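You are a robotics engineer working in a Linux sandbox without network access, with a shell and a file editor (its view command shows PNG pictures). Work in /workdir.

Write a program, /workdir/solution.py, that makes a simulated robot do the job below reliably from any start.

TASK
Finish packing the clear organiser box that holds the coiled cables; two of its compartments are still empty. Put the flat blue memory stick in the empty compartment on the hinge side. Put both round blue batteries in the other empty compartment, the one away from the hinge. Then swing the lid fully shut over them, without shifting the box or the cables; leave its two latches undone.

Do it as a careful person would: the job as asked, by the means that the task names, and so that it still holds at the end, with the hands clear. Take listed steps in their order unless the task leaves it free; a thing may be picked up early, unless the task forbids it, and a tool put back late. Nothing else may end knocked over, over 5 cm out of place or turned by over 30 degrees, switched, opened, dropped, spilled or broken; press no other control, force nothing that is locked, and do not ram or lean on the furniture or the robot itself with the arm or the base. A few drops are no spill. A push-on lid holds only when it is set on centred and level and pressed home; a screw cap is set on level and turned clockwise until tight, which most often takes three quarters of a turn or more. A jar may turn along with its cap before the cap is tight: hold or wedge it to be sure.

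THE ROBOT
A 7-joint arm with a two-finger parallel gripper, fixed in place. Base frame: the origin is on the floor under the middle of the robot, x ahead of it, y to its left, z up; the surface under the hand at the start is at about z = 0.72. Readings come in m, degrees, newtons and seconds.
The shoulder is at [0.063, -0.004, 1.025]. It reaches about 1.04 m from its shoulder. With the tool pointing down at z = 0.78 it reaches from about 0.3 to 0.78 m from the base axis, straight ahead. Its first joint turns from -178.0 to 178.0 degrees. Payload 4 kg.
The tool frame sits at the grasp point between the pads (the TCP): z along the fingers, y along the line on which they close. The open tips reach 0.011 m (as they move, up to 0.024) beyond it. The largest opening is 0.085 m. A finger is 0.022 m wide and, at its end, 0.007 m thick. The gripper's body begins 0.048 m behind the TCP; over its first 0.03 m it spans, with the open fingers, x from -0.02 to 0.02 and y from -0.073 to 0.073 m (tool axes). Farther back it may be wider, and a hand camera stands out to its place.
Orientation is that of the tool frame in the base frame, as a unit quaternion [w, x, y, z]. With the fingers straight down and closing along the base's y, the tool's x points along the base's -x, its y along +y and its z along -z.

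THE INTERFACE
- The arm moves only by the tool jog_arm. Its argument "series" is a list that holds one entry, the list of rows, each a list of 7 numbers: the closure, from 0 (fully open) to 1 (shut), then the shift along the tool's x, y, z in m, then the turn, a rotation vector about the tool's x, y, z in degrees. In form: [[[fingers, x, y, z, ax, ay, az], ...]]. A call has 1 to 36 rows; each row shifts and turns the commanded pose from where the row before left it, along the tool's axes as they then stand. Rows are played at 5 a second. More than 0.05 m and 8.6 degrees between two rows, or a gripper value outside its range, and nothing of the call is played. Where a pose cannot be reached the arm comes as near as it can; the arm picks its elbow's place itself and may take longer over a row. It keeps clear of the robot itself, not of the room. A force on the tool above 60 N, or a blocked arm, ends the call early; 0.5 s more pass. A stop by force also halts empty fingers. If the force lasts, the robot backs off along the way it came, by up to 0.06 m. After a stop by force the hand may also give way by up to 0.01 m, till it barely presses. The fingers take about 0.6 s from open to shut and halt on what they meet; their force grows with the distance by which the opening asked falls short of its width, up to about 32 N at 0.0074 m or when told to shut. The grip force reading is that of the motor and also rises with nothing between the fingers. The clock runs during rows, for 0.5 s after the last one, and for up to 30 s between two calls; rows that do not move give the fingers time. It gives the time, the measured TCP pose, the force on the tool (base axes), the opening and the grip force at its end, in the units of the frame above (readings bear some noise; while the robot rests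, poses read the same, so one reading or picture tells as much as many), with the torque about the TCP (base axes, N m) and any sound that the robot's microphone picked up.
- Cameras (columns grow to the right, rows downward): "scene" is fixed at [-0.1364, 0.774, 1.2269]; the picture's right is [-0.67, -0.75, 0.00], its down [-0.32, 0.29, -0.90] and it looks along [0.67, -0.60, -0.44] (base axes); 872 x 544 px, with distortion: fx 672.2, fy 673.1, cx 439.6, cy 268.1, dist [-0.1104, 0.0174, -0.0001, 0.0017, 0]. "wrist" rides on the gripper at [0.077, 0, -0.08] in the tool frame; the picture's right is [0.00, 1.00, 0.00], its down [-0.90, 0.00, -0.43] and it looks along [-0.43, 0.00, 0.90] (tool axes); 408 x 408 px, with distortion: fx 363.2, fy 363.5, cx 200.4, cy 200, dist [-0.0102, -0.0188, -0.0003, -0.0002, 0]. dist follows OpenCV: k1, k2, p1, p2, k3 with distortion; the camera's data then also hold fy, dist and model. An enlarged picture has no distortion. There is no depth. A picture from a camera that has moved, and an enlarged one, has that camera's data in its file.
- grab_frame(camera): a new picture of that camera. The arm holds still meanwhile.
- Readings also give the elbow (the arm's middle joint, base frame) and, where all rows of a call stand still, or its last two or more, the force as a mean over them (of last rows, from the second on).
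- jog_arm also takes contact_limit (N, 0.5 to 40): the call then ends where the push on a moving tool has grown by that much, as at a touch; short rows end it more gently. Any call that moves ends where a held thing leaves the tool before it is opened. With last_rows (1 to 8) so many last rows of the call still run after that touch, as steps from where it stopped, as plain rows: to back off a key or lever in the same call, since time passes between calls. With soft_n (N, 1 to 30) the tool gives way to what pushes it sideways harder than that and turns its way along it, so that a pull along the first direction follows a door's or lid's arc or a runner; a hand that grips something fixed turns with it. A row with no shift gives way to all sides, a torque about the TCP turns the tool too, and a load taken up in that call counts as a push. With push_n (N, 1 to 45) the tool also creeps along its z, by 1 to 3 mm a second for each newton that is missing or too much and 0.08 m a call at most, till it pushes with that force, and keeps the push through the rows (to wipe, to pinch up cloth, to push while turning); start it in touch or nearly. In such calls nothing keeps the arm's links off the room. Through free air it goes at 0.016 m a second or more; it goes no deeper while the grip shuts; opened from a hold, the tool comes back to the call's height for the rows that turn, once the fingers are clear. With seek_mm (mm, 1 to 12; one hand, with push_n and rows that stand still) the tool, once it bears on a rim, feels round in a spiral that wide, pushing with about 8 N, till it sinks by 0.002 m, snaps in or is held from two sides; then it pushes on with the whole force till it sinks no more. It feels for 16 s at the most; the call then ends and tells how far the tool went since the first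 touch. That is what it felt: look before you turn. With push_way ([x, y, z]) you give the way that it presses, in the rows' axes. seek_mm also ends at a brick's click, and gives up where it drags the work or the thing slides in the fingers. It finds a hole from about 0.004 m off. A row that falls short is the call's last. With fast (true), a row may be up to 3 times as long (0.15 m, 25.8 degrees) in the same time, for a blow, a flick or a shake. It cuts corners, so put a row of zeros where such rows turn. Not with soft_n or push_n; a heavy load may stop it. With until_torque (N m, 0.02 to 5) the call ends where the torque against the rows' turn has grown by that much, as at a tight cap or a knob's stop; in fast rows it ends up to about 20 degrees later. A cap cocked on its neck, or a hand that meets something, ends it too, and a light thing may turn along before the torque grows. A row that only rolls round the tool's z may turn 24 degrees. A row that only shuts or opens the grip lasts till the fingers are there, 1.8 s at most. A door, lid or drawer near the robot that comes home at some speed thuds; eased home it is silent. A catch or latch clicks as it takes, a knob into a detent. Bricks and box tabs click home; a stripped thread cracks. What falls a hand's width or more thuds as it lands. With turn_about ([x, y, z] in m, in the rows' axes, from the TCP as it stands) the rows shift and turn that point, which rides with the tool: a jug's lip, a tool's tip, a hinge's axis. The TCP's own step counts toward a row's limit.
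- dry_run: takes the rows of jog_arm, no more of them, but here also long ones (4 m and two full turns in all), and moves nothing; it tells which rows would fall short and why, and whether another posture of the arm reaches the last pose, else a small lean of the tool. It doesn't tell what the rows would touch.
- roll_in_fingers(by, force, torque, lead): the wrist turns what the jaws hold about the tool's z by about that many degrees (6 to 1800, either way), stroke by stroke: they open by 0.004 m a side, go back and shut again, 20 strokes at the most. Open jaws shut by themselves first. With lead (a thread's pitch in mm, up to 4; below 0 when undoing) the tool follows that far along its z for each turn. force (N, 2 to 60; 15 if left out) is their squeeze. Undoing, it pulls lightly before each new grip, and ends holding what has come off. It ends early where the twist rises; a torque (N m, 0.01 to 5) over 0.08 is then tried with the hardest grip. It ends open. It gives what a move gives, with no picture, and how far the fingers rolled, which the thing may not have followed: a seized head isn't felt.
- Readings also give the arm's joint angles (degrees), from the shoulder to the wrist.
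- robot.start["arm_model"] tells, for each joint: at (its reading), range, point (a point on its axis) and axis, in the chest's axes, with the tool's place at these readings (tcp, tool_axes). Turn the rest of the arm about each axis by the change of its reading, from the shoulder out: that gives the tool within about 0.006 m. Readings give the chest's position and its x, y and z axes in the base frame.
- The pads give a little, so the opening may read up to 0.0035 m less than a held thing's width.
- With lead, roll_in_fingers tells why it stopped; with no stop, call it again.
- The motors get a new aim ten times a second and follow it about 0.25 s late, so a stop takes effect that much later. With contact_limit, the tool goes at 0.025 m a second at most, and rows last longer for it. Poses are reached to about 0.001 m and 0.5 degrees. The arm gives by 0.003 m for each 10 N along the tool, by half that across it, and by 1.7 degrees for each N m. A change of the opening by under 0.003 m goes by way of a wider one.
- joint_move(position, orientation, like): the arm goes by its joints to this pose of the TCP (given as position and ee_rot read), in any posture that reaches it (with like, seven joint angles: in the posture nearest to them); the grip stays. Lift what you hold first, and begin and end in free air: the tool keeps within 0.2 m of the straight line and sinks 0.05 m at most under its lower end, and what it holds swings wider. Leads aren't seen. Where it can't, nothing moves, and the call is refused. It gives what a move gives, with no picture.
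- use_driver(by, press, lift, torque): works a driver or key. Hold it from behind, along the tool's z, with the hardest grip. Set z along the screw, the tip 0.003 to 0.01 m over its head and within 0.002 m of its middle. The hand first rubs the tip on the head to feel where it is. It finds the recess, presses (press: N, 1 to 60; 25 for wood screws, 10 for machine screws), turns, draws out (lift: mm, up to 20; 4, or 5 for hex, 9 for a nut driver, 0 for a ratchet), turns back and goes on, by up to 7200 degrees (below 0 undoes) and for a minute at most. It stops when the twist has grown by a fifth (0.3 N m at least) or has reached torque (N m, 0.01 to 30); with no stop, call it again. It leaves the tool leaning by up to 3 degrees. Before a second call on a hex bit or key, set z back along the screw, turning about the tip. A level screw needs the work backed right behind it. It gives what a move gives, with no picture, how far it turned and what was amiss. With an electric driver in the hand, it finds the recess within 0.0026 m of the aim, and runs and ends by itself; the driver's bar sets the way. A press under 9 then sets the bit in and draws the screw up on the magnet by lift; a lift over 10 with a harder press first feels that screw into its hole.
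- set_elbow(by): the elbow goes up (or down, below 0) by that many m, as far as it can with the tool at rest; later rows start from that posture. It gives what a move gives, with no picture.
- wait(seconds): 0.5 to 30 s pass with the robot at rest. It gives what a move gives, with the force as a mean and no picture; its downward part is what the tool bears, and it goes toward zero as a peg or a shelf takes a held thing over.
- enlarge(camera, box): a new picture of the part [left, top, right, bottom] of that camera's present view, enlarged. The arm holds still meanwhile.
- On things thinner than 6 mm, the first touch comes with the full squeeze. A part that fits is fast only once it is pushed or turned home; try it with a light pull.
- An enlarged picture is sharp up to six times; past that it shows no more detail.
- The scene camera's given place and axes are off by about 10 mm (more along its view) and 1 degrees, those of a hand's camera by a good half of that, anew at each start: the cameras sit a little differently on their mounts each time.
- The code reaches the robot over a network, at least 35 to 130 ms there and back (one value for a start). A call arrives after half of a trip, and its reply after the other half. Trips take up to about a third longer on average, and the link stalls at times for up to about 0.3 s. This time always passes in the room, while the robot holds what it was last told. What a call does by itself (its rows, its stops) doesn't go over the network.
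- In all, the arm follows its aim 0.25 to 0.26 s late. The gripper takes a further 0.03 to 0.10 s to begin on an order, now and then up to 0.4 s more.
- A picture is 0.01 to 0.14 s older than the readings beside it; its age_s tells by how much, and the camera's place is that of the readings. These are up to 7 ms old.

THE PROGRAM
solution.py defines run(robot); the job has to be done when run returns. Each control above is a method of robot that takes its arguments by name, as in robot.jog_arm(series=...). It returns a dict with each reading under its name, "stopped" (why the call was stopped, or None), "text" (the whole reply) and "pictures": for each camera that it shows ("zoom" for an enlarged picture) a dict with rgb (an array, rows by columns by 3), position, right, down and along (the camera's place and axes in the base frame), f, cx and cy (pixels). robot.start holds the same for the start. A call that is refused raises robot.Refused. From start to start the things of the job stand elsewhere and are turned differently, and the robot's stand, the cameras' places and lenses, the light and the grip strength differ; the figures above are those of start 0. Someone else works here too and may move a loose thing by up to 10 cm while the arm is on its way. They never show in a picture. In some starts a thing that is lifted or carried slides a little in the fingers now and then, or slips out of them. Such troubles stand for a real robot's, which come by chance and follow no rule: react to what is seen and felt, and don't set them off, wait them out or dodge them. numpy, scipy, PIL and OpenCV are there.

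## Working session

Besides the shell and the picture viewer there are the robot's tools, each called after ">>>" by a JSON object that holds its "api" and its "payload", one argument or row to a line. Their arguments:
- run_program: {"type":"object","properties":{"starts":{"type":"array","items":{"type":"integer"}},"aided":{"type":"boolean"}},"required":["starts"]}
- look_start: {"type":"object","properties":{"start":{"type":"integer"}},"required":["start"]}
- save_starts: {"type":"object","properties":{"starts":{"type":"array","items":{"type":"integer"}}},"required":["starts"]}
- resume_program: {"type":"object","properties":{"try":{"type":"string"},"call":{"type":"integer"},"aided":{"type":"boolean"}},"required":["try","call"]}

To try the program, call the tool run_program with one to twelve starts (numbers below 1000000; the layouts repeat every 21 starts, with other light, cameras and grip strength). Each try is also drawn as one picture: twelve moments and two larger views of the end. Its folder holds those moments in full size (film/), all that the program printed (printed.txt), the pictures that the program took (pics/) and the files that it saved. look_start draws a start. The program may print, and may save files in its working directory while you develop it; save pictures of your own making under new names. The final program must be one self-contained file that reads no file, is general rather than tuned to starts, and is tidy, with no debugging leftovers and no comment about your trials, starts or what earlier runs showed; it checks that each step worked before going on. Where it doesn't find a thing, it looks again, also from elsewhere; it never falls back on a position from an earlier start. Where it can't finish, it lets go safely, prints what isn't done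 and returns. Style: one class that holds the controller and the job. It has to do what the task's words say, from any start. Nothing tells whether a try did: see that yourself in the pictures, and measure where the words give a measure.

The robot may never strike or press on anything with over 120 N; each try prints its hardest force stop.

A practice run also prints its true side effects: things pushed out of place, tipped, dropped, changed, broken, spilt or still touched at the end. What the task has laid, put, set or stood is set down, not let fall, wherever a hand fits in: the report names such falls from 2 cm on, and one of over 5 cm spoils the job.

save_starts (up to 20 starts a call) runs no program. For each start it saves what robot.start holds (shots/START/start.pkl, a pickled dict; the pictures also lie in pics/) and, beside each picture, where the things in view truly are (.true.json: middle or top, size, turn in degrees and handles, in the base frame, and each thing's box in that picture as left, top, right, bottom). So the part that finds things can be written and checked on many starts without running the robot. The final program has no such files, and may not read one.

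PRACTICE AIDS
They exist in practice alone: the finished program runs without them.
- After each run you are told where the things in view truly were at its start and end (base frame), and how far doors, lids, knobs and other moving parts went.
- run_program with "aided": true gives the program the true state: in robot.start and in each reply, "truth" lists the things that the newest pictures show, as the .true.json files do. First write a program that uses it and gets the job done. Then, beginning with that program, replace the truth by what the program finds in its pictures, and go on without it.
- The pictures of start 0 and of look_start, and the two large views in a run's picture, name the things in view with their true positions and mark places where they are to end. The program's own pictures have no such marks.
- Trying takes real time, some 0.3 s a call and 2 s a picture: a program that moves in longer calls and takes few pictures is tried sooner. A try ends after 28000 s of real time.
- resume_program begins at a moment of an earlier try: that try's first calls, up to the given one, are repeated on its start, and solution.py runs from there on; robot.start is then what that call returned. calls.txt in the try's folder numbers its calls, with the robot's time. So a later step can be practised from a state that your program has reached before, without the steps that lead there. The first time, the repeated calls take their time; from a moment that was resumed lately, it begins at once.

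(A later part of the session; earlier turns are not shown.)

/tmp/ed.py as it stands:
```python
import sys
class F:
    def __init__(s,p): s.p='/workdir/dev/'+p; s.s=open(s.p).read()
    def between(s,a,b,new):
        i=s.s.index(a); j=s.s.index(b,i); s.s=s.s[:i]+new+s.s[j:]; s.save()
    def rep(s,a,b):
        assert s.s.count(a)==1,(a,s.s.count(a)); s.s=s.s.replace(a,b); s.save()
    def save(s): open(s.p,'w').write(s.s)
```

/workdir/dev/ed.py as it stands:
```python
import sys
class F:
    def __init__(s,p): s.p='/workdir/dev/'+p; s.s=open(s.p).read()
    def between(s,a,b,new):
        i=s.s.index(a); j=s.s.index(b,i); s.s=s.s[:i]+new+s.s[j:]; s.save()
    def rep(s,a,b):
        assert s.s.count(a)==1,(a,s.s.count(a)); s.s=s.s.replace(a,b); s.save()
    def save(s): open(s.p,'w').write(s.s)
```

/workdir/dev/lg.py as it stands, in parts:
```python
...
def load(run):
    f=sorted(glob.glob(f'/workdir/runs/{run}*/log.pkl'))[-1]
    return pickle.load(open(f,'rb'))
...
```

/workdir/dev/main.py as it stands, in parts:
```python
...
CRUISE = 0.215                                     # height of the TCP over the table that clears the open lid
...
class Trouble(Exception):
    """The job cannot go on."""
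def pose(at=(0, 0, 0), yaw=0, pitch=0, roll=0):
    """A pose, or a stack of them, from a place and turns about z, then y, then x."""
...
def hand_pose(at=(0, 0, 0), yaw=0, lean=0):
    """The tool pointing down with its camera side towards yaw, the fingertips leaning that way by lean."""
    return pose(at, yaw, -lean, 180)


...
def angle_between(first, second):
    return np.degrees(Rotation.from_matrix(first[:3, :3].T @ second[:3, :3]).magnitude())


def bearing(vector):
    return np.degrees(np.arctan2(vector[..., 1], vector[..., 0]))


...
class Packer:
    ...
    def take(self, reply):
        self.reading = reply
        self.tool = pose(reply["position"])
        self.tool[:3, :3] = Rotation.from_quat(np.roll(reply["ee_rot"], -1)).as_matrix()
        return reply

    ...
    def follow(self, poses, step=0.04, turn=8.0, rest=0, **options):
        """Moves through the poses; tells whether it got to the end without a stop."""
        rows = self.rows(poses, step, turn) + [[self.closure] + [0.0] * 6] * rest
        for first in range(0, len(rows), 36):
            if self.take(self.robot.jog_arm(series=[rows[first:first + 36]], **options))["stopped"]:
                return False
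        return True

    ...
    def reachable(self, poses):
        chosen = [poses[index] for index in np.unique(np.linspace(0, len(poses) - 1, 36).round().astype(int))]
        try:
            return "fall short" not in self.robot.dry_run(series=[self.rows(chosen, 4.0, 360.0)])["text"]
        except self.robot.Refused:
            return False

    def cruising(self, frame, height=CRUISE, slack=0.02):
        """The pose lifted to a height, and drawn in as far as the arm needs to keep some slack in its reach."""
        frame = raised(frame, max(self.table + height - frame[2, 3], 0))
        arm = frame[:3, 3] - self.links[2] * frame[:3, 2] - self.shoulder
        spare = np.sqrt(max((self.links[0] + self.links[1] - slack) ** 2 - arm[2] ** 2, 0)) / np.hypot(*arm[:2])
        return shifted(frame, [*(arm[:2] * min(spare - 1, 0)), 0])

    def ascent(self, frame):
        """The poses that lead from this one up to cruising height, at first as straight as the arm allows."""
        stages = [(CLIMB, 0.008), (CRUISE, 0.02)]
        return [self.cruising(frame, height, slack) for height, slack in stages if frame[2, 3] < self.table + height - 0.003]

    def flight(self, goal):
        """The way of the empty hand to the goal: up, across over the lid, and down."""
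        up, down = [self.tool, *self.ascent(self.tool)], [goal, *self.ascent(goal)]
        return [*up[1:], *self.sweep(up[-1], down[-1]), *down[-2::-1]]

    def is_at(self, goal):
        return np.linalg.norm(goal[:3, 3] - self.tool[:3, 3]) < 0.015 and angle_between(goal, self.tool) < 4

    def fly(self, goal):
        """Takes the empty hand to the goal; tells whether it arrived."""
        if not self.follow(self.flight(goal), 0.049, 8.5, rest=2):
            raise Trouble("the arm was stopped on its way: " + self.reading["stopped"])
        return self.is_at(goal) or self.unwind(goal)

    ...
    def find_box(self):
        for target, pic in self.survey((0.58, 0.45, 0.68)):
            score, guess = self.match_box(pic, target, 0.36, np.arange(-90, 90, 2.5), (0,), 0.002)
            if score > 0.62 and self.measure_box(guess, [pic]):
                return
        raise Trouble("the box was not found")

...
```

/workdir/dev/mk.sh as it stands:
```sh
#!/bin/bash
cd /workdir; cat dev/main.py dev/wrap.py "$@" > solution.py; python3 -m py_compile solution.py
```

```bash
cd /workdir; cp dev/main.py dev/main_v4.py; python3 dev/odd.py 025 2>&1 | grep -vE "^  go" | sed -e 's/stopped in row [0-9]*: the held thing left the tool; the commanded pose is now the measured one/slip/g' | cut -c1-520; grep -E "inspect|survey|PICK|grasp" runs/025_start47/dbg.txt | sed -e 's/, /,/g' | cut -c1-110
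```

```text
== 025_start26 moved 183,203 ends [0.7, 0.7, 0.2] inspects 4
  [183] thud
== 025_start43 moved  ends [0.8, 0.7, 1.2] inspects 5
  [195] thud
== 025_start44 moved 276 ends [4.4, 2.9, 1.8] inspects 5
  [6] dry would fall short: row 8 (row 8: joint 1 at its end (1 is at the shoulder); short by 0.02 m and 1.0 degrees; another postur | [7] dry would fall short: row 8 (row 8: joint 1 at its end (1 is at the shoulder); short by 0.02 m and 1.0 degrees; another postur | [8] dry would fall short: row 8 (row 8: joint 1 at its end (1 is at the shoulder); short by 0.02 m and 1.0 degrees; another postur | [9] dry would fall short: row 6,7,8,9,10,11,12 (row 6: joint 1 at its end (1 is at the shoulder); short by 0.003 m and 
== 025_start45 moved  ends [10.4, 1.4, 1.2] inspects 5
  [62]   ends [10.4,-2.2] true-est [0.8,0.1,1.5] tilt 6 est -4 | [62]   fit 1 stick [0.6,0,-1.6] [0,0.9,0] misfit 0.1 SLID | [144] NOT THERE | [144] PICK False 0.0273 [40.4,59.6,-35.5,78.7,69.8,49.3,120.1] t 232.6 | [206] thud
== 025_start47 moved 261 ends [0.2, 1.8, 1.6] inspects 8
  [50] NOT THERE | [50] PICK False 0.0312 [39.3,61,-15,63.1,13.1,79.7,-5.3] t 72.8 | [87] STOP slip | [181]   ends [1.8,0.6] true-est [-1.4,0.3,-1.3] tilt 4 est 0 | [181]   fit 1 battery [-0.1,0,-0.7] [0,-3.6,0] misfit 0.1 SLID | [260] thud
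== 025_start68 moved 260 ends [0.9, 0.5, 1.0] inspects 8
  [50] NOT THERE | [50] PICK False 0.0307 [39.7,60.9,-14.5,63.2,12.8,79.8,-5.4] t 74.1 | [89] STOP slip | [156] WEAK stick [0.27,0.2] [-0.1,-0.9,0.2] | [166] dry would fall short: row 15,16,17,18,19 (row 15: joint 4 at its end (1 is at the shoulder); short by 0.019 m and 0.0 degree | [246] WEAK stick [0.3,0.2] [1,0.5,0.1] | [260] thud
025_start26 {'cable': 5, 'box': 1, 'pen': 0} F3
025_start43 {'pen': 0, 'cable': 2, 'box': 0} F3
025_start44 [88 LOST usb after 10s at [0.531, 0.274, 0.724] tilt 0] [125 slide usb [ 0.4 -0.1  2.3] tilt 20 w 0.018 after 6s] {'cable': 1, 'box': 1, 'pen': 0} F3
025_start45 {'pen': 0, 'cable': 1, 'box': 0} F2
025_start47 [87 LOST usb after 4s at [0.441, 0.46, 0.724] tilt 0] [227 slide aa  [-0.5  0.6  2.7] tilt 19 w 0.0138 after 9s] {'pen': 0, 'cable': 2, 'box': 1} F2
025_start68 [89 LOST usb after 4s at [0.44, 0.443, 0.724] tilt 0] {'pen': 0, 'cable': 3, 'box': 1} F2

[0] survey ((0.58,0.45,0.68),)
[35] inspect [132.4,681.1] ('battery',([65.2,118.0,7.2],[96.1,0.0,0.0]))
[44] inspect [430.1,363.3] ('stick',([360.4,-203.6,4.5],[-130.9,-0.0,0.0]))
[44] grasp [-1.9,0.0,22.1] [180.0,22.0,180.0] 31.0 n 18 t 3.3
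[50] PICK False 0.0312 [39.3,61.0,-15.0,63.1,13.1,79.7,-5.3] t 72.8
[64] inspect [421.3,366.8] ('battery',([433.7,-212.7,7.2],[104.3,0.0,0.0]))
[73] inspect [477.1,449.1] ('stick',([415.9,-121.3,4.5],[-131.2,-0.0,0.0]))
[73] grasp [2.4,0.0,21.5] [180.0,12.0,180.0] 31.0 n 25 t 3.9
[86] PICK True 0.0181 [44.1,64.3,-9.1,48.5,8.3,79.8,-2.8] t 110.6
[107] inspect [121.6,678.0] ('battery',([65.9,117.9,7.5],[95.8,0.0,0.0]))
[119] inspect [370.9,486.1] ('stick',([385.0,-104.7,4.8],[-130.7,0.0,0.0]))
[119] grasp [2.4,0.0,21.5] [180.0,12.0,180.0] 31.0 n 25 t 4.0
[135] PICK True 0.0182 [46.8,62.2,-8.8,53.1,7.3,76.7,-4.9] t 161.0
[165] inspect [122.2,677.7] ('battery',([65.5,117.8,7.2],[96.2,0.0,0.0]))
[165] grasp [14.0,0.0,17.1] [0.0,-0.0,180.0] 27.3 n 12 t 3.1
[179] PICK True 0.0141 [81.6,70.4,-13.2,33.9,12.6,76.5,6.9] t 220.8
[209] inspect [491.3,345.4] ('battery',([434.2,-212.4,7.5],[104.4,0.0,0.0]))
[209] grasp [-18.0,0.0,18.9] [0.0,-12.0,180.0] 27.3 n 64 t 23.9
[224] PICK True 0.0145 [18.5,49.0,-21.7,88.0,7.4,41.4,66.5] t 294.2
```

```bash
cd /workdir; grep -vE "lower False|  metal|fit_box|fit 2" runs/025_start44/dbg.txt | sed -e 's/, /,/g' -e 's/(1 is at the shoulder)//' | cut -c1-150 | head -48; python3 - <<'EOF'
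import sys; sys.path.insert(0,'/workdir/dev')
from lg import *
L=load('025_start44')
for n,name,a,o in L[:34]:
    if name=='jog_arm': print(n,len(a['series'][0]),o['position'],o['joint angles'])
print([o['text'] for n,name,a,o in L if n==6 and name=='dry_run'])
EOF
```

```text
[0] survey ((0.58,0.45,0.68),)
[6] dry would fall short: row 8 (row 8: joint 1 at its end ; short by 0.02 m and 1.0 degrees; another posture of the arm reaches the last pose)
[7] dry would fall short: row 8 (row 8: joint 1 at its end ; short by 0.02 m and 1.0 degrees; another posture of the arm reaches the last pose)
[8] dry would fall short: row 8 (row 8: joint 1 at its end ; short by 0.02 m and 1.0 degrees; another posture of the arm reaches the last pose)
[9] dry would fall short: row 6,7,8,9,10,11,12 (row 6: joint 1 at its end ; short by 0.003 m and 1.0 degrees; another posture of the arm rea
[10] dry would fall short: row 5,6,7,8,9,10 (row 5: joint 1 at its end ; short by 0.005 m and 1.0 degrees; another posture of the arm reaches 
[11] dry would fall short: row 5,6,7,8,9 (row 5: joint 1 at its end ; short by 0.023 m and 4.0 degrees; another posture of the arm reaches the 
[12] dry would fall short: row 12,13,14,15,16,17,18,19,20,21 (row 12: joint 1 at its end ; short by 0.013 m and 7.0 degrees; another postu
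[13] dry would fall short: row 11,12,13,14,15,16,17 (row 11: joint 1 at its end ; short by 0.017 m and 7.0 degrees; another posture of the ar
[14] dry would fall short: row 8,9,10,11,12 (row 8: joint 1 at its end ; short by 0.004 m and 1.0 degrees; another posture of the arm reaches t
[15] dry would fall short: row 5,6,7,8,9 (row 5: joint 1 at its end ; short by 0.019 m and 3.0 degrees; another posture of the arm reaches the 
[16] dry would fall short: row 5,6,7,8 (row 5: joint 1 at its end ; short by 0.03 m and 3.0 degrees; another posture of the arm reaches the last
[17] dry would fall short: row 5,6,7,8 (row 5: joint 1 at its end ; short by 0.021 m and 1.0 degrees; another posture of the arm reaches the las
[18] dry would fall short: row 13,14,15,16,17,18 (row 13: joint 1 at its end ; short by 0.008 m and 3.0 degrees; another posture of the arm re
[19] dry would fall short: row 9,10,11,12,13,14 (row 9: joint 1 at its end ; short by 0.007 m and 2.0 degrees; another posture of the arm reac
[20] dry would fall short: row 5,6,7,8,9 (row 5: joint 1 at its end ; short by 0.011 m and 2.0 degrees; another posture of the arm reaches the 
[20] measure_box False False
[21] dry would fall short: row 8,9 (row 8: joint 1 at its end ; short by 0.022 m and 2.0 degrees; another posture of the arm reaches the last pose
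[22] dry would fall short: row 8,9 (row 8: joint 1 at its end ; short by 0.022 m and 2.0 degrees; another posture of the arm reaches the last pose
[23] dry would fall short: row 11,12,13,14,15,16 (row 11: joint 1 at its end ; short by 0.013 m and 2.0 degrees; another posture of the arm re
[24] dry would fall short: row 11,12,13,14,15,16 (row 11: joint 1 at its end ; short by 0.028 m and 3.0 degrees; another posture of the arm re
[51] lid [ 0.52 88.  ]
[51] lid [ 0.11 73.  ]
[54] measure_box True ([514.6,401.4,719.5],[-89.5,0.0,0.0],88.0,0.0668,[1.4,-0.7,0.1,-9.6,-7.4,0.4])
[63] inspect [433.8,221.4] ('battery',([181.0,-92.3,7.2],[-64.2,-0.0,-0.0]))
[72] inspect [595.5,71.3] ('stick',([331.3,79.1,4.6],[90.9,0.0,0.0]))
[72] grasp [1.9,0.0,22.1] [0.0,22.0,180.0] 31.0 n 24 t 3.9
[78]   fit 1 stick [-0.4,0.1,-0.4] [0.1,-0.4,-0.0] misfit 0.3 
[87] PICK True 0.0179 [26.0,71.8,58.0,54.2,-48.4,97.9,19.9] t 104.5
[88] STOP stopped in row 36: the held thing left the tool; the commanded pose is now the measured one
[99] STOCK {'stick': [],'battery': []}
[108] inspect [536.3,271.0] ('stick',([127.7,16.1,5.0],[-121.5,0.0,0.0]))
[108] grasp [-9.4,0.0,21.5] [0.0,12.0,180.0] 26.0 n 9 t 1.6
[114]   fit 1 stick [0.4,0.5,-0.1] [-0.1,-0.1,-0.0] misfit 0.3 
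[121]   lower True [-0.1,1.0,3.1] 0.0259
[124] PICK True 0.018 [56.8,49.8,36.2,91.3,-24.6,41.9,134.1] t 149.7
[126]   ends [1.9,-4.4] true-est [-0.2,0.1,-2.4] tilt 20 est -15
[126]   fit 1 stick [1.8,0.0,-2.7] [0.0,3.2,0.0] misfit 0.1 SLID
[126] release 2.3 ([64.2,27.6,15.4],[-140.0,20.3,-7.5]) gaps [4.0,9.1,3.6]
[135] let go False [64.5,27.6,17.4] true-est [-2.1,-0.1,0.9] tilt 21 est -21
[147] STOCK {'stick': [([65.5,27.9,6.8],[-133.3,0.0,0.0])],'battery': []}
[156] inspect [428.5,221.4] ('battery',([181.2,-91.1,7.4],[-64.2,-0.0,0.0]))
[156] grasp [-4.0,-0.0,18.9] [180.0,12.0,180.0] 27.3 n 58 t 13.0
[162]   fit 1 battery [-0.9,-0.5,0.1] [-0.1,-0.1,0.0] misfit 0.2 
[168]   lower True [-0.6,-0.3,3.0] 0.0272
[171] PICK True 0.0139 [64.0,56.4,58.6,97.4,-46.7,69.2,36.6] t 216.3
[173]   ends [2.7,-2.9] true-est [-0.2,0.4,-1.1] tilt 12 est -0
[173]   fit 1 battery [-0.9,0.0,-2.5] [0.0,-0.1,-0.0] misfit 0.0 SLID
1 1 [0.4549, -0.0681, 1.0471] [117.4, -45.6, 80.0, 92.8, 45.0, 95.1, 143.5]
4 30 [0.5547, 0.2307, 1.1443] [163.2, -18.8, 124.0, 79.8, 21.6, 64.7, -14.2]
26 11 [0.6045, -0.0465, 1.1464] [139.0, -16.6, 134.0, 79.3, 16.1, 63.7, -9.8]
29 11 [0.5037, -0.3152, 1.144] [115.6, -14.7, 145.4, 79.7, 10.4, 62.7, -5.1]
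32 10 [0.2882, -0.4905, 1.1428] [88.8, -13.7, 149.8, 80.6, 8.4, 61.9, -3.9]
['would fall short: row 8 (row 8: joint 1 at its end (1 is at the shoulder); short by 0.02 m and 1.0 degrees; another posture of the arm reaches the last pose)']
```

```bash
cd /workdir/dev; cat > /tmp/e.py <<'EOF'
from ed import F
m=F('main.py')
m.between("    def is_at(self, goal):","    # ------------------------------------------------------------------ cameras",'''    def fly(self, goal, again=True):
        """Takes the empty hand to the goal; tells whether it arrived."""
        if not self.follow(self.flight(goal), 0.049, 8.5, rest=2):
            raise Trouble("the arm was stopped on its way: " + self.reading["stopped"])
        arrived = np.linalg.norm(goal[:3, 3] - self.tool[:3, 3]) < 0.015 and angle_between(goal, self.tool) < 4
        return arrived or (again and self.untwist() and self.fly(goal, False))

    def visit(self, goals):
        """Flies to the first of the poses that the arm can reach; tells whether it got to one."""
        angles = self.reading["joint angles"]
        if abs(angles[0] - bearing(self.tool[:3, 3] - self.shoulder)) > 65 or abs(angles[4]) > 120:
            self.untwist()
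        return any(self.reachable(self.flight(goal)) and self.fly(goal) for goal in goals)

    def untwist(self):
        """Brings the arm by its joints into its plain posture, with the elbow up; tells whether it could."""
        self.follow([*self.ascent(self.tool), self.cruising(self.tool, CRUISE + 0.06)])
        heading = float(np.clip(bearing(self.tool[:3, 3] - self.shoulder), -80, 80))
        home = pose([*self.shoulder[:2], self.table], heading) @ hand_pose((0.42, 0, 0.33))
        turn = np.roll(Rotation.from_matrix(home[:3, :3]).as_quat(), 1)
        try:
            self.take(self.robot.joint_move(position=home[:3, 3].tolist(), orientation=turn.tolist(),
                                            like=[heading, 18, 0, 87, 0, 75, 0]))
        except self.robot.Refused:
            return False
        return True

''')
EOF
PYTHONPATH=. python3 /tmp/e.py; cd ..
```

```text
(no output)
```

>>> {"api": "save_starts", "payload": {
  "starts": [1000,1001,1002,1003,1004,1005,1006,1007,1008,1009,1010,1011,1012,1013,1014,1015,1016,1017,1018,1019]
}}

```text
shots/1000: start.pkl, pics/000_scene.true.json, pics/000_wrist.true.json
shots/1001: start.pkl, pics/000_scene.true.json, pics/000_wrist.true.json
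shots/1002: start.pkl, pics/000_scene.true.json, pics/000_wrist.true.json
shots/1003: start.pkl, pics/000_scene.true.json, pics/000_wrist.true.json
shots/1004: start.pkl, pics/000_scene.true.json, pics/000_wrist.true.json
shots/1005: start.pkl, pics/000_scene.true.json, pics/000_wrist.true.json
shots/1006: start.pkl, pics/000_scene.true.json, pics/000_wrist.true.json
shots/1007: start.pkl, pics/000_scene.true.json, pics/000_wrist.true.json
shots/1008: start.pkl, pics/000_scene.true.json, pics/000_wrist.true.json
shots/1009: start.pkl, pics/000_scene.true.json, pics/000_wrist.true.json
shots/1010: start.pkl, pics/000_scene.true.json, pics/000_wrist.true.json
shots/1011: start.pkl, pics/000_scene.true.json, pics/000_wrist.true.json
shots/1012: start.pkl, pics/000_scene.true.json, pics/000_wrist.true.json
shots/1013: start.pkl, pics/000_scene.true.json, pics/000_wrist.true.json
shots/1014: start.pkl, pics/000_scene.true.json, pics/000_wrist.true.json
shots/1015: start.pkl, pics/000_scene.true.json, pics/000_wrist.true.json
shots/1016: start.pkl, pics/000_scene.true.json, pics/000_wrist.true.json
shots/1017: start.pkl, pics/000_scene.true.json, pics/000_wrist.true.json
shots/1018: start.pkl, pics/000_scene.true.json, pics/000_wrist.true.json
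shots/1019: start.pkl, pics/000_scene.true.json, pics/000_wrist.true.json
```

>>> {"api": "save_starts", "payload": {
  "starts": [1020,1021,1022,1023,1024,1025,1026,1027,1028,1029,1030,1031,1032,1033,1034,1035,1036,1037,1038,1039]
}}

```text
shots/1020: start.pkl, pics/000_scene.true.json, pics/000_wrist.true.json
shots/1021: start.pkl, pics/000_scene.true.json, pics/000_wrist.true.json
shots/1022: start.pkl, pics/000_scene.true.json, pics/000_wrist.true.json
shots/1023: start.pkl, pics/000_scene.true.json, pics/000_wrist.true.json
shots/1024: start.pkl, pics/000_scene.true.json, pics/000_wrist.true.json
shots/1025: start.pkl, pics/000_scene.true.json, pics/000_wrist.true.json
shots/1026: start.pkl, pics/000_scene.true.json, pics/000_wrist.true.json
shots/1027: start.pkl, pics/000_scene.true.json, pics/000_wrist.true.json
shots/1028: start.pkl, pics/000_scene.true.json, pics/000_wrist.true.json
shots/1029: start.pkl, pics/000_scene.true.json, pics/000_wrist.true.json
shots/1030: start.pkl, pics/000_scene.true.json, pics/000_wrist.true.json
shots/1031: start.pkl, pics/000_scene.true.json, pics/000_wrist.true.json
shots/1032: start.pkl, pics/000_scene.true.json, pics/000_wrist.true.json
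shots/1033: start.pkl, pics/000_scene.true.json, pics/000_wrist.true.json
shots/1034: start.pkl, pics/000_scene.true.json, pics/000_wrist.true.json
shots/1035: start.pkl, pics/000_scene.true.json, pics/000_wrist.true.json
shots/1036: start.pkl, pics/000_scene.true.json, pics/000_wrist.true.json
shots/1037: start.pkl, pics/000_scene.true.json, pics/000_wrist.true.json
shots/1038: start.pkl, pics/000_scene.true.json, pics/000_wrist.true.json
shots/1039: start.pkl, pics/000_scene.true.json, pics/000_wrist.true.json
```

```bash
cd /workdir; python3 - <<'EOF'
import pickle,numpy as np,cv2
rows=[]
for i in [*range(20),*range(1000,1040)]:
    s=pickle.load(open(f'shots/{i}/start.pkl','rb')); q=s['joint angles']; p=s['position']; h=np.degrees(np.arctan2(p[1],p[0]-.06))
    w=s['pictures']['wrist']['rgb'].astype(float); med=np.median(w.reshape(-1,3),0)
    rows.append((i,i%21,round(h),p[2],q,med))
    if abs(q[0]-h)>40 or q[1]<0 or h>105 or h<0 or q[5]<0: print(i,i%21,'h',round(h),'z',p[2],q)
M=np.array([r[5] for r in rows]); o=np.argsort(M.sum(1)); print('dark',[(rows[k][0],M[k].astype(int).tolist()) for k in o[:5]]); print('bright',[(rows[k][0],M[k].astype(int).tolist()) for k in o[-4:]])
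c=M[:,2]/M[:,0]; o=np.argsort(c); print('red',[(rows[k][0],round(c[k],2)) for k in o[:4]],'blue',[(rows[k][0],round(c[k],2)) for k in o[-5:]])
print('z',min(r[3] for r in rows),max(r[3] for r in rows))
EOF
```

```text
2 2 h 11 z 1.0834 [-33.1, 23.5, -65.5, 84.2, 21.3, 85.9, 147.9]
1010 2 h -7 z 1.0311 [120.6, -47.7, 79.6, 95.0, 46.8, 94.2, 138.6]
1012 4 h 115 z 1.0375 [91.3, 29.2, -39.1, 75.9, 18.2, 81.0, 50.5]
1018 10 h 21 z 1.0572 [-21.4, 23.6, -62.0, 87.8, 21.0, 81.2, 138.2]
1020 12 h 113 z 1.071 [85.6, 26.2, -45.0, 75.8, 18.2, 85.2, 50.9]
1023 15 h 123 z 1.0493 [93.7, 34.4, -54.3, 72.1, 27.4, 86.5, 35.5]
1025 17 h 106 z 1.0729 [80.1, 13.4, -33.1, 88.6, 7.4, 80.1, 66.3]
1027 19 h 111 z 1.0846 [70.7, 19.0, -56.5, 85.3, 15.8, 84.1, 52.6]
1035 6 h 24 z 1.0455 [-18.7, 16.8, -55.2, 94.5, 14.2, 76.0, 141.2]
dark [(1000, [45, 38, 32]), (1, [49, 42, 33]), (16, [47, 44, 40]), (1029, [48, 44, 39]), (12, [50, 45, 40])]
bright [(1007, [72, 70, 62]), (9, [69, 69, 69]), (1035, [76, 70, 69]), (1004, [83, 72, 61])]
red [(3, np.float64(0.66)), (5, np.float64(0.67)), (1028, np.float64(0.67)), (1003, np.float64(0.67))] blue [(1002, np.float64(0.91)), (1017, np.float64(0.92)), (2, np.float64(1.0)), (9, np.float64(1.0)), (1009, np.float64(1.02))]
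z 1.0227 1.1314
```

```bash
cd /workdir; cat > dev/x_find.py <<'EOF'
def custom(job):
    job.find_box(); print('found', job.reading['clock'], job.reading['joint angles'])
EOF
dev/mk.sh dev/x_find.py
```

```text
(no output)
```

>>> {"api": "run_program", "payload": {
  "starts": [1023,1012,1027,1010],
  "aided": true
}}

```text
start 1023: the program ran to its end; ended at 41 s after 26 calls; force stops 0; side effects: none; picture: runs/028_start1023/film.png
truly, at the start (base frame, m): usb stick middle [0.326, 0.387, 0.724], turned 148.0 degrees; organiser box back right compartment top [0.125, 0.596, 0.722], turned 0.0 degrees; aa battery middle [0.214, 0.429, 0.727], turned 142.0 degrees; organiser box front right compartment top [0.125, 0.534, 0.722], turned 0.0 degrees; aa battery middle [0.356, 0.319, 0.727], turned 92.0 degrees; organiser box lid middle [0.058, 0.635, 0.813], turned to 87.6 degrees (shut 0.0, open 200.0); front left coiled white cable wide plug middle [-0.01, 0.518, 0.734], turned 120.0 degrees; front left coiled white cable small plug middle [-0.027, 0.55, 0.734], turned 120.0 degrees; front left coiled white cable middle [-0.007, 0.535, 0.727]; back left coiled white cable small plug middle [-0.022, 0.579, 0.733], turned -137.0 degrees; right organiser box latch middle [0.114, 0.628, 0.887], turned to 88.0 degrees (shut 0.0, open 110.0); back left coiled white cable middle [-0.011, 0.598, 0.727]; back left coiled white cable wide plug middle [0.009, 0.593, 0.734], turned -151.0 degrees; coiled ivory cable small plug middle [0.069, 0.509, 0.734], turned -91.0 degrees; coiled ivory cable middle [0.056, 0.532, 0.727]; coiled ivory cable wide plug middle [0.065, 0.551, 0.734], turned -68.0 degrees
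truly, at the end (base frame, m): usb stick middle [0.326, 0.387, 0.724], turned 148.0 degrees; organiser box back right compartment top [0.125, 0.596, 0.722], turned 0.0 degrees; aa battery middle [0.214, 0.429, 0.727], turned 142.0 degrees; organiser box front right compartment top [0.125, 0.534, 0.722], turned 0.0 degrees; aa battery middle [0.356, 0.319, 0.727], turned 92.0 degrees; organiser box lid middle [0.058, 0.635, 0.813], turned to 87.6 degrees (shut 0.0, open 200.0); coiled ivory cable small plug middle [0.069, 0.509, 0.734], turned -91.0 degrees; coiled ivory cable wide plug middle [0.065, 0.551, 0.734], turned -68.0 degrees; coiled ivory cable middle [0.056, 0.532, 0.727]; clear organiser box middle [0.058, 0.563, 0.733], turned 0.0 degrees; back middle coiled white cable wide plug middle [0.065, 0.583, 0.734], turned 132.0 degrees; back middle coiled white cable middle [0.061, 0.599, 0.728]; back middle coiled white cable small plug middle [0.039, 0.609, 0.741], turned 129.0 degrees; front left coiled white cable wide plug middle [-0.01, 0.518, 0.734], turned 120.0 degrees; front left coiled white cable middle [-0.007, 0.535, 0.727]; back left coiled white cable wide plug middle [0.009, 0.593, 0.734], turned -151.0 degrees
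truly, parts that move: organiser box lid turns from 0 (shut) to 200 (open) degrees: 87.6 at the start, 87.6 to 87.6 on the way, 87.6 at the end; right organiser box latch turns from 0 (shut) to 110 (open) degrees: 88 at the start, 88 to 88 on the way, 88 at the end; left organiser box latch turns from 0 (shut) to 110 (open) degrees: 88 at the start, 88 to 88 on the way, 88 at the end
found 40.5 [100.7, 41.3, 0.6, 105.6, 49.3, 29.2, -103.8]

start 1012: the program ran to its end; ended at 40 s after 26 calls; force stops 0; side effects: none; picture: runs/028_start1012/film.png
truly, at the start (base frame, m): usb stick middle [0.224, 0.463, 0.724], turned 138.0 degrees; organiser box back right compartment top [0.084, 0.546, 0.722], turned 0.0 degrees; aa battery middle [0.236, 0.634, 0.727], turned -84.0 degrees; organiser box front right compartment top [0.084, 0.483, 0.722], turned 0.0 degrees; aa battery middle [0.489, 0.37, 0.727], turned 160.0 degrees; organiser box lid middle [0.017, 0.585, 0.813], turned to 87.9 degrees (shut 0.0, open 200.0); left organiser box latch middle [-0.039, 0.579, 0.887], turned to 88.0 degrees (shut 0.0, open 110.0); right organiser box latch middle [0.073, 0.579, 0.887], turned to 88.0 degrees (shut 0.0, open 110.0); front left coiled white cable wide plug middle [-0.051, 0.468, 0.734], turned 121.0 degrees; front left coiled white cable small plug middle [-0.068, 0.501, 0.734], turned 119.0 degrees; back left coiled white cable small plug middle [-0.063, 0.529, 0.733], turned -136.0 degrees; front left coiled white cable middle [-0.048, 0.485, 0.727]; back left coiled white cable wide plug middle [-0.032, 0.543, 0.734], turned -151.0 degrees; back left coiled white cable middle [-0.052, 0.548, 0.727]; coiled ivory cable small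 plug middle [0.027, 0.459, 0.734], turned -93.0 degrees; back middle coiled white cable small plug middle [-0.002, 0.558, 0.742], turned 131.0 degrees
truly, at the end (base frame, m): usb stick middle [0.224, 0.463, 0.724], turned 138.0 degrees; organiser box back right compartment top [0.084, 0.546, 0.722], turned 0.0 degrees; aa battery middle [0.236, 0.634, 0.727], turned -84.0 degrees; organiser box front right compartment top [0.084, 0.483, 0.722], turned 0.0 degrees; aa battery middle [0.489, 0.37, 0.727], turned 160.0 degrees; organiser box lid middle [0.017, 0.585, 0.813], turned to 87.9 degrees (shut 0.0, open 200.0); coiled ivory cable small plug middle [0.027, 0.459, 0.734], turned -93.0 degrees; coiled ivory cable wide plug middle [0.022, 0.501, 0.734], turned -69.0 degrees; coiled ivory cable middle [0.014, 0.482, 0.727]; clear organiser box middle [0.017, 0.513, 0.733], turned 0.0 degrees; back middle coiled white cable wide plug middle [0.025, 0.534, 0.734], turned 134.0 degrees; back middle coiled white cable middle [0.019, 0.549, 0.728]; back middle coiled white cable small plug middle [-0.002, 0.558, 0.742], turned 131.0 degrees; front left coiled white cable wide plug middle [-0.051, 0.468, 0.734], turned 121.0 degrees; front left coiled white cable middle [-0.048, 0.485, 0.727]; back left coiled white cable wide plug middle [-0.032, 0.543, 0.734], turned -151.0 degrees
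truly, parts that move: organiser box lid turns from 0 (shut) to 200 (open) degrees: 87.9 at the start, 87.9 to 87.9 on the way, 87.9 at the end; left organiser box latch turns from 0 (shut) to 110 (open) degrees: 88 at the start, 88 to 88 on the way, 88 at the end; right organiser box latch turns from 0 (shut) to 110 (open) degrees: 88 at the start, 88 to 88 on the way, 88 at the end
found 39.9 [99.7, 37.6, -8.6, 115.2, 63.6, 31.0, -119.2]

start 1027: the program ran to its end; ended at 41 s after 26 calls; force stops 0; side effects: none; picture: runs/028_start1027/film.png
truly, at the start (base frame, m): usb stick middle [0.482, 0.394, 0.724], turned 104.0 degrees; organiser box back right compartment top [0.127, 0.596, 0.722], turned 0.0 degrees; aa battery middle [0.413, 0.59, 0.727], turned 148.0 degrees; organiser box front right compartment top [0.127, 0.533, 0.722], turned 0.0 degrees; aa battery middle [0.219, 0.47, 0.727], turned 179.0 degrees; organiser box lid middle [0.06, 0.635, 0.813], turned to 87.8 degrees (shut 0.0, open 200.0); left organiser box latch middle [0.004, 0.629, 0.887], turned to 88.0 degrees (shut 0.0, open 110.0); right organiser box latch middle [0.116, 0.629, 0.887], turned to 88.0 degrees (shut 0.0, open 110.0); front left coiled white cable wide plug middle [-0.008, 0.518, 0.734], turned 123.0 degrees; front left coiled white cable small plug middle [-0.025, 0.551, 0.734], turned 117.0 degrees; front left coiled white cable middle [-0.004, 0.536, 0.727]; coiled ivory cable small plug middle [0.071, 0.509, 0.735], turned -92.0 degrees; back left coiled white cable small plug middle [-0.021, 0.579, 0.734], turned -139.0 degrees; coiled ivory cable middle [0.057, 0.532, 0.728]; coiled ivory cable wide plug middle [0.065, 0.551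, 0.734], turned -66.0 degrees; back left coiled white cable wide plug middle [0.01, 0.596, 0.734], turned -146.0 degrees
truly, at the end (base frame, m): usb stick middle [0.482, 0.394, 0.724], turned 104.0 degrees; organiser box back right compartment top [0.127, 0.596, 0.722], turned 0.0 degrees; organiser box front right compartment top [0.127, 0.533, 0.722], turned 0.0 degrees; aa battery middle [0.219, 0.47, 0.727], turned 179.0 degrees; organiser box lid middle [0.06, 0.635, 0.813], turned to 87.8 degrees (shut 0.0, open 200.0); coiled ivory cable small plug middle [0.071, 0.509, 0.735], turned -92.0 degrees; coiled ivory cable wide plug middle [0.065, 0.551, 0.734], turned -66.0 degrees; coiled ivory cable middle [0.057, 0.532, 0.728]; clear organiser box middle [0.06, 0.563, 0.733], turned 0.0 degrees; back middle coiled white cable wide plug middle [0.064, 0.583, 0.733], turned 130.0 degrees; back middle coiled white cable middle [0.062, 0.599, 0.728]; back middle coiled white cable small plug middle [0.041, 0.609, 0.735], turned 129.0 degrees; front left coiled white cable wide plug middle [-0.008, 0.518, 0.734], turned 123.0 degrees; front left coiled white cable middle [-0.004, 0.536, 0.727]; back left coiled white cable wide plug middle [0.01, 0.596, 0.734], turned -146.0 degrees; front left coiled white cable small plug middle [-0.025, 0.551, 0.734], turned 117.0 degrees
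truly, parts that move: organiser box lid turns from 0 (shut) to 200 (open) degrees: 87.8 at the start, 87.8 to 87.8 on the way, 87.8 at the end; left organiser box latch turns from 0 (shut) to 110 (open) degrees: 88 at the start, 88 to 88 on the way, 88 at the end; right organiser box latch turns from 0 (shut) to 110 (open) degrees: 88 at the start, 88 to 88 on the way, 88 at the end
found 40.8 [100.3, 41.3, 1.2, 105.8, 49.3, 28.4, -103.1]

start 1010: the program ran to its end; ended at 41 s after 25 calls; force stops 0; side effects: none; picture: runs/028_start1010/film.png
truly, at the start (base frame, m): usb stick middle [0.597, 0.071, 0.724], turned 1.0 degrees; organiser box back right compartment top [0.547, 0.335, 0.722], turned -90.0 degrees; aa battery middle [0.662, 0.138, 0.727], turned -87.0 degrees; organiser box front right compartment top [0.484, 0.335, 0.722], turned -90.0 degrees; aa battery middle [0.425, 0.22, 0.727], turned 26.0 degrees; organiser box lid middle [0.585, 0.402, 0.813], turned to 87.7 degrees (shut 0.0, open 200.0); right organiser box latch middle [0.579, 0.346, 0.887], turned to 88.0 degrees (shut 0.0, open 110.0)
truly, at the end (base frame, m): usb stick middle [0.597, 0.071, 0.724], turned 1.0 degrees; organiser box back right compartment top [0.547, 0.335, 0.722], turned -90.0 degrees; organiser box front right compartment top [0.484, 0.335, 0.722], turned -90.0 degrees; aa battery middle [0.425, 0.22, 0.727], turned 26.0 degrees; organiser box lid middle [0.585, 0.402, 0.813], turned to 87.7 degrees (shut 0.0, open 200.0); coiled ivory cable wide plug middle [0.503, 0.402, 0.747], turned -135.0 degrees; coiled ivory cable small plug middle [0.459, 0.392, 0.733], turned 176.0 degrees; coiled ivory cable middle [0.483,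 0.402, 0.727]; clear organiser box middle [0.513, 0.402, 0.733], turned -90.0 degrees; back middle coiled white cable wide plug middle [0.533, 0.397, 0.734], turned 41.0 degrees; back middle coiled white cable middle [0.549, 0.399, 0.728]; front left coiled white cable wide plug middle [0.468, 0.47, 0.734], turned 30.0 degrees; front left coiled white cable middle [0.486, 0.466, 0.727]; back middle coiled white cable small plug middle [0.56, 0.421, 0.734], turned 38.0 degrees; back left coiled white cable wide plug middle [0.547, 0.453, 0.736], turned 127.0 degrees; front left coiled white cable small plug middle [0.501, 0.487, 0.734], turned 29.0 degrees
truly, parts that move: organiser box lid turns from 0 (shut) to 200 (open) degrees: 87.7 at the start, 87.7 to 87.7 on the way, 87.7 at the end; right organiser box latch turns from 0 (shut) to 110 (open) degrees: 88 at the start, 88 to 88 on the way, 88 at the end; left organiser box latch turns from 0 (shut) to 110 (open) degrees: 88 at the start, 88 to 88 on the way, 88 at the end
found 40.9 [62.7, 53.4, 14.4, 75.8, 14.7, 59.2, -113.5]
```

```bash
cd /workdir; for d in runs/026*; do echo $d; grep -v fit_box $d/dbg.txt | sed -e 's/, /,/g' -e 's/(1 is at the shoulder)//' | cut -c1-130 | head -14; done
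```

```text
runs/026*grep: runs/026*/dbg.txt: No such file or directory
```

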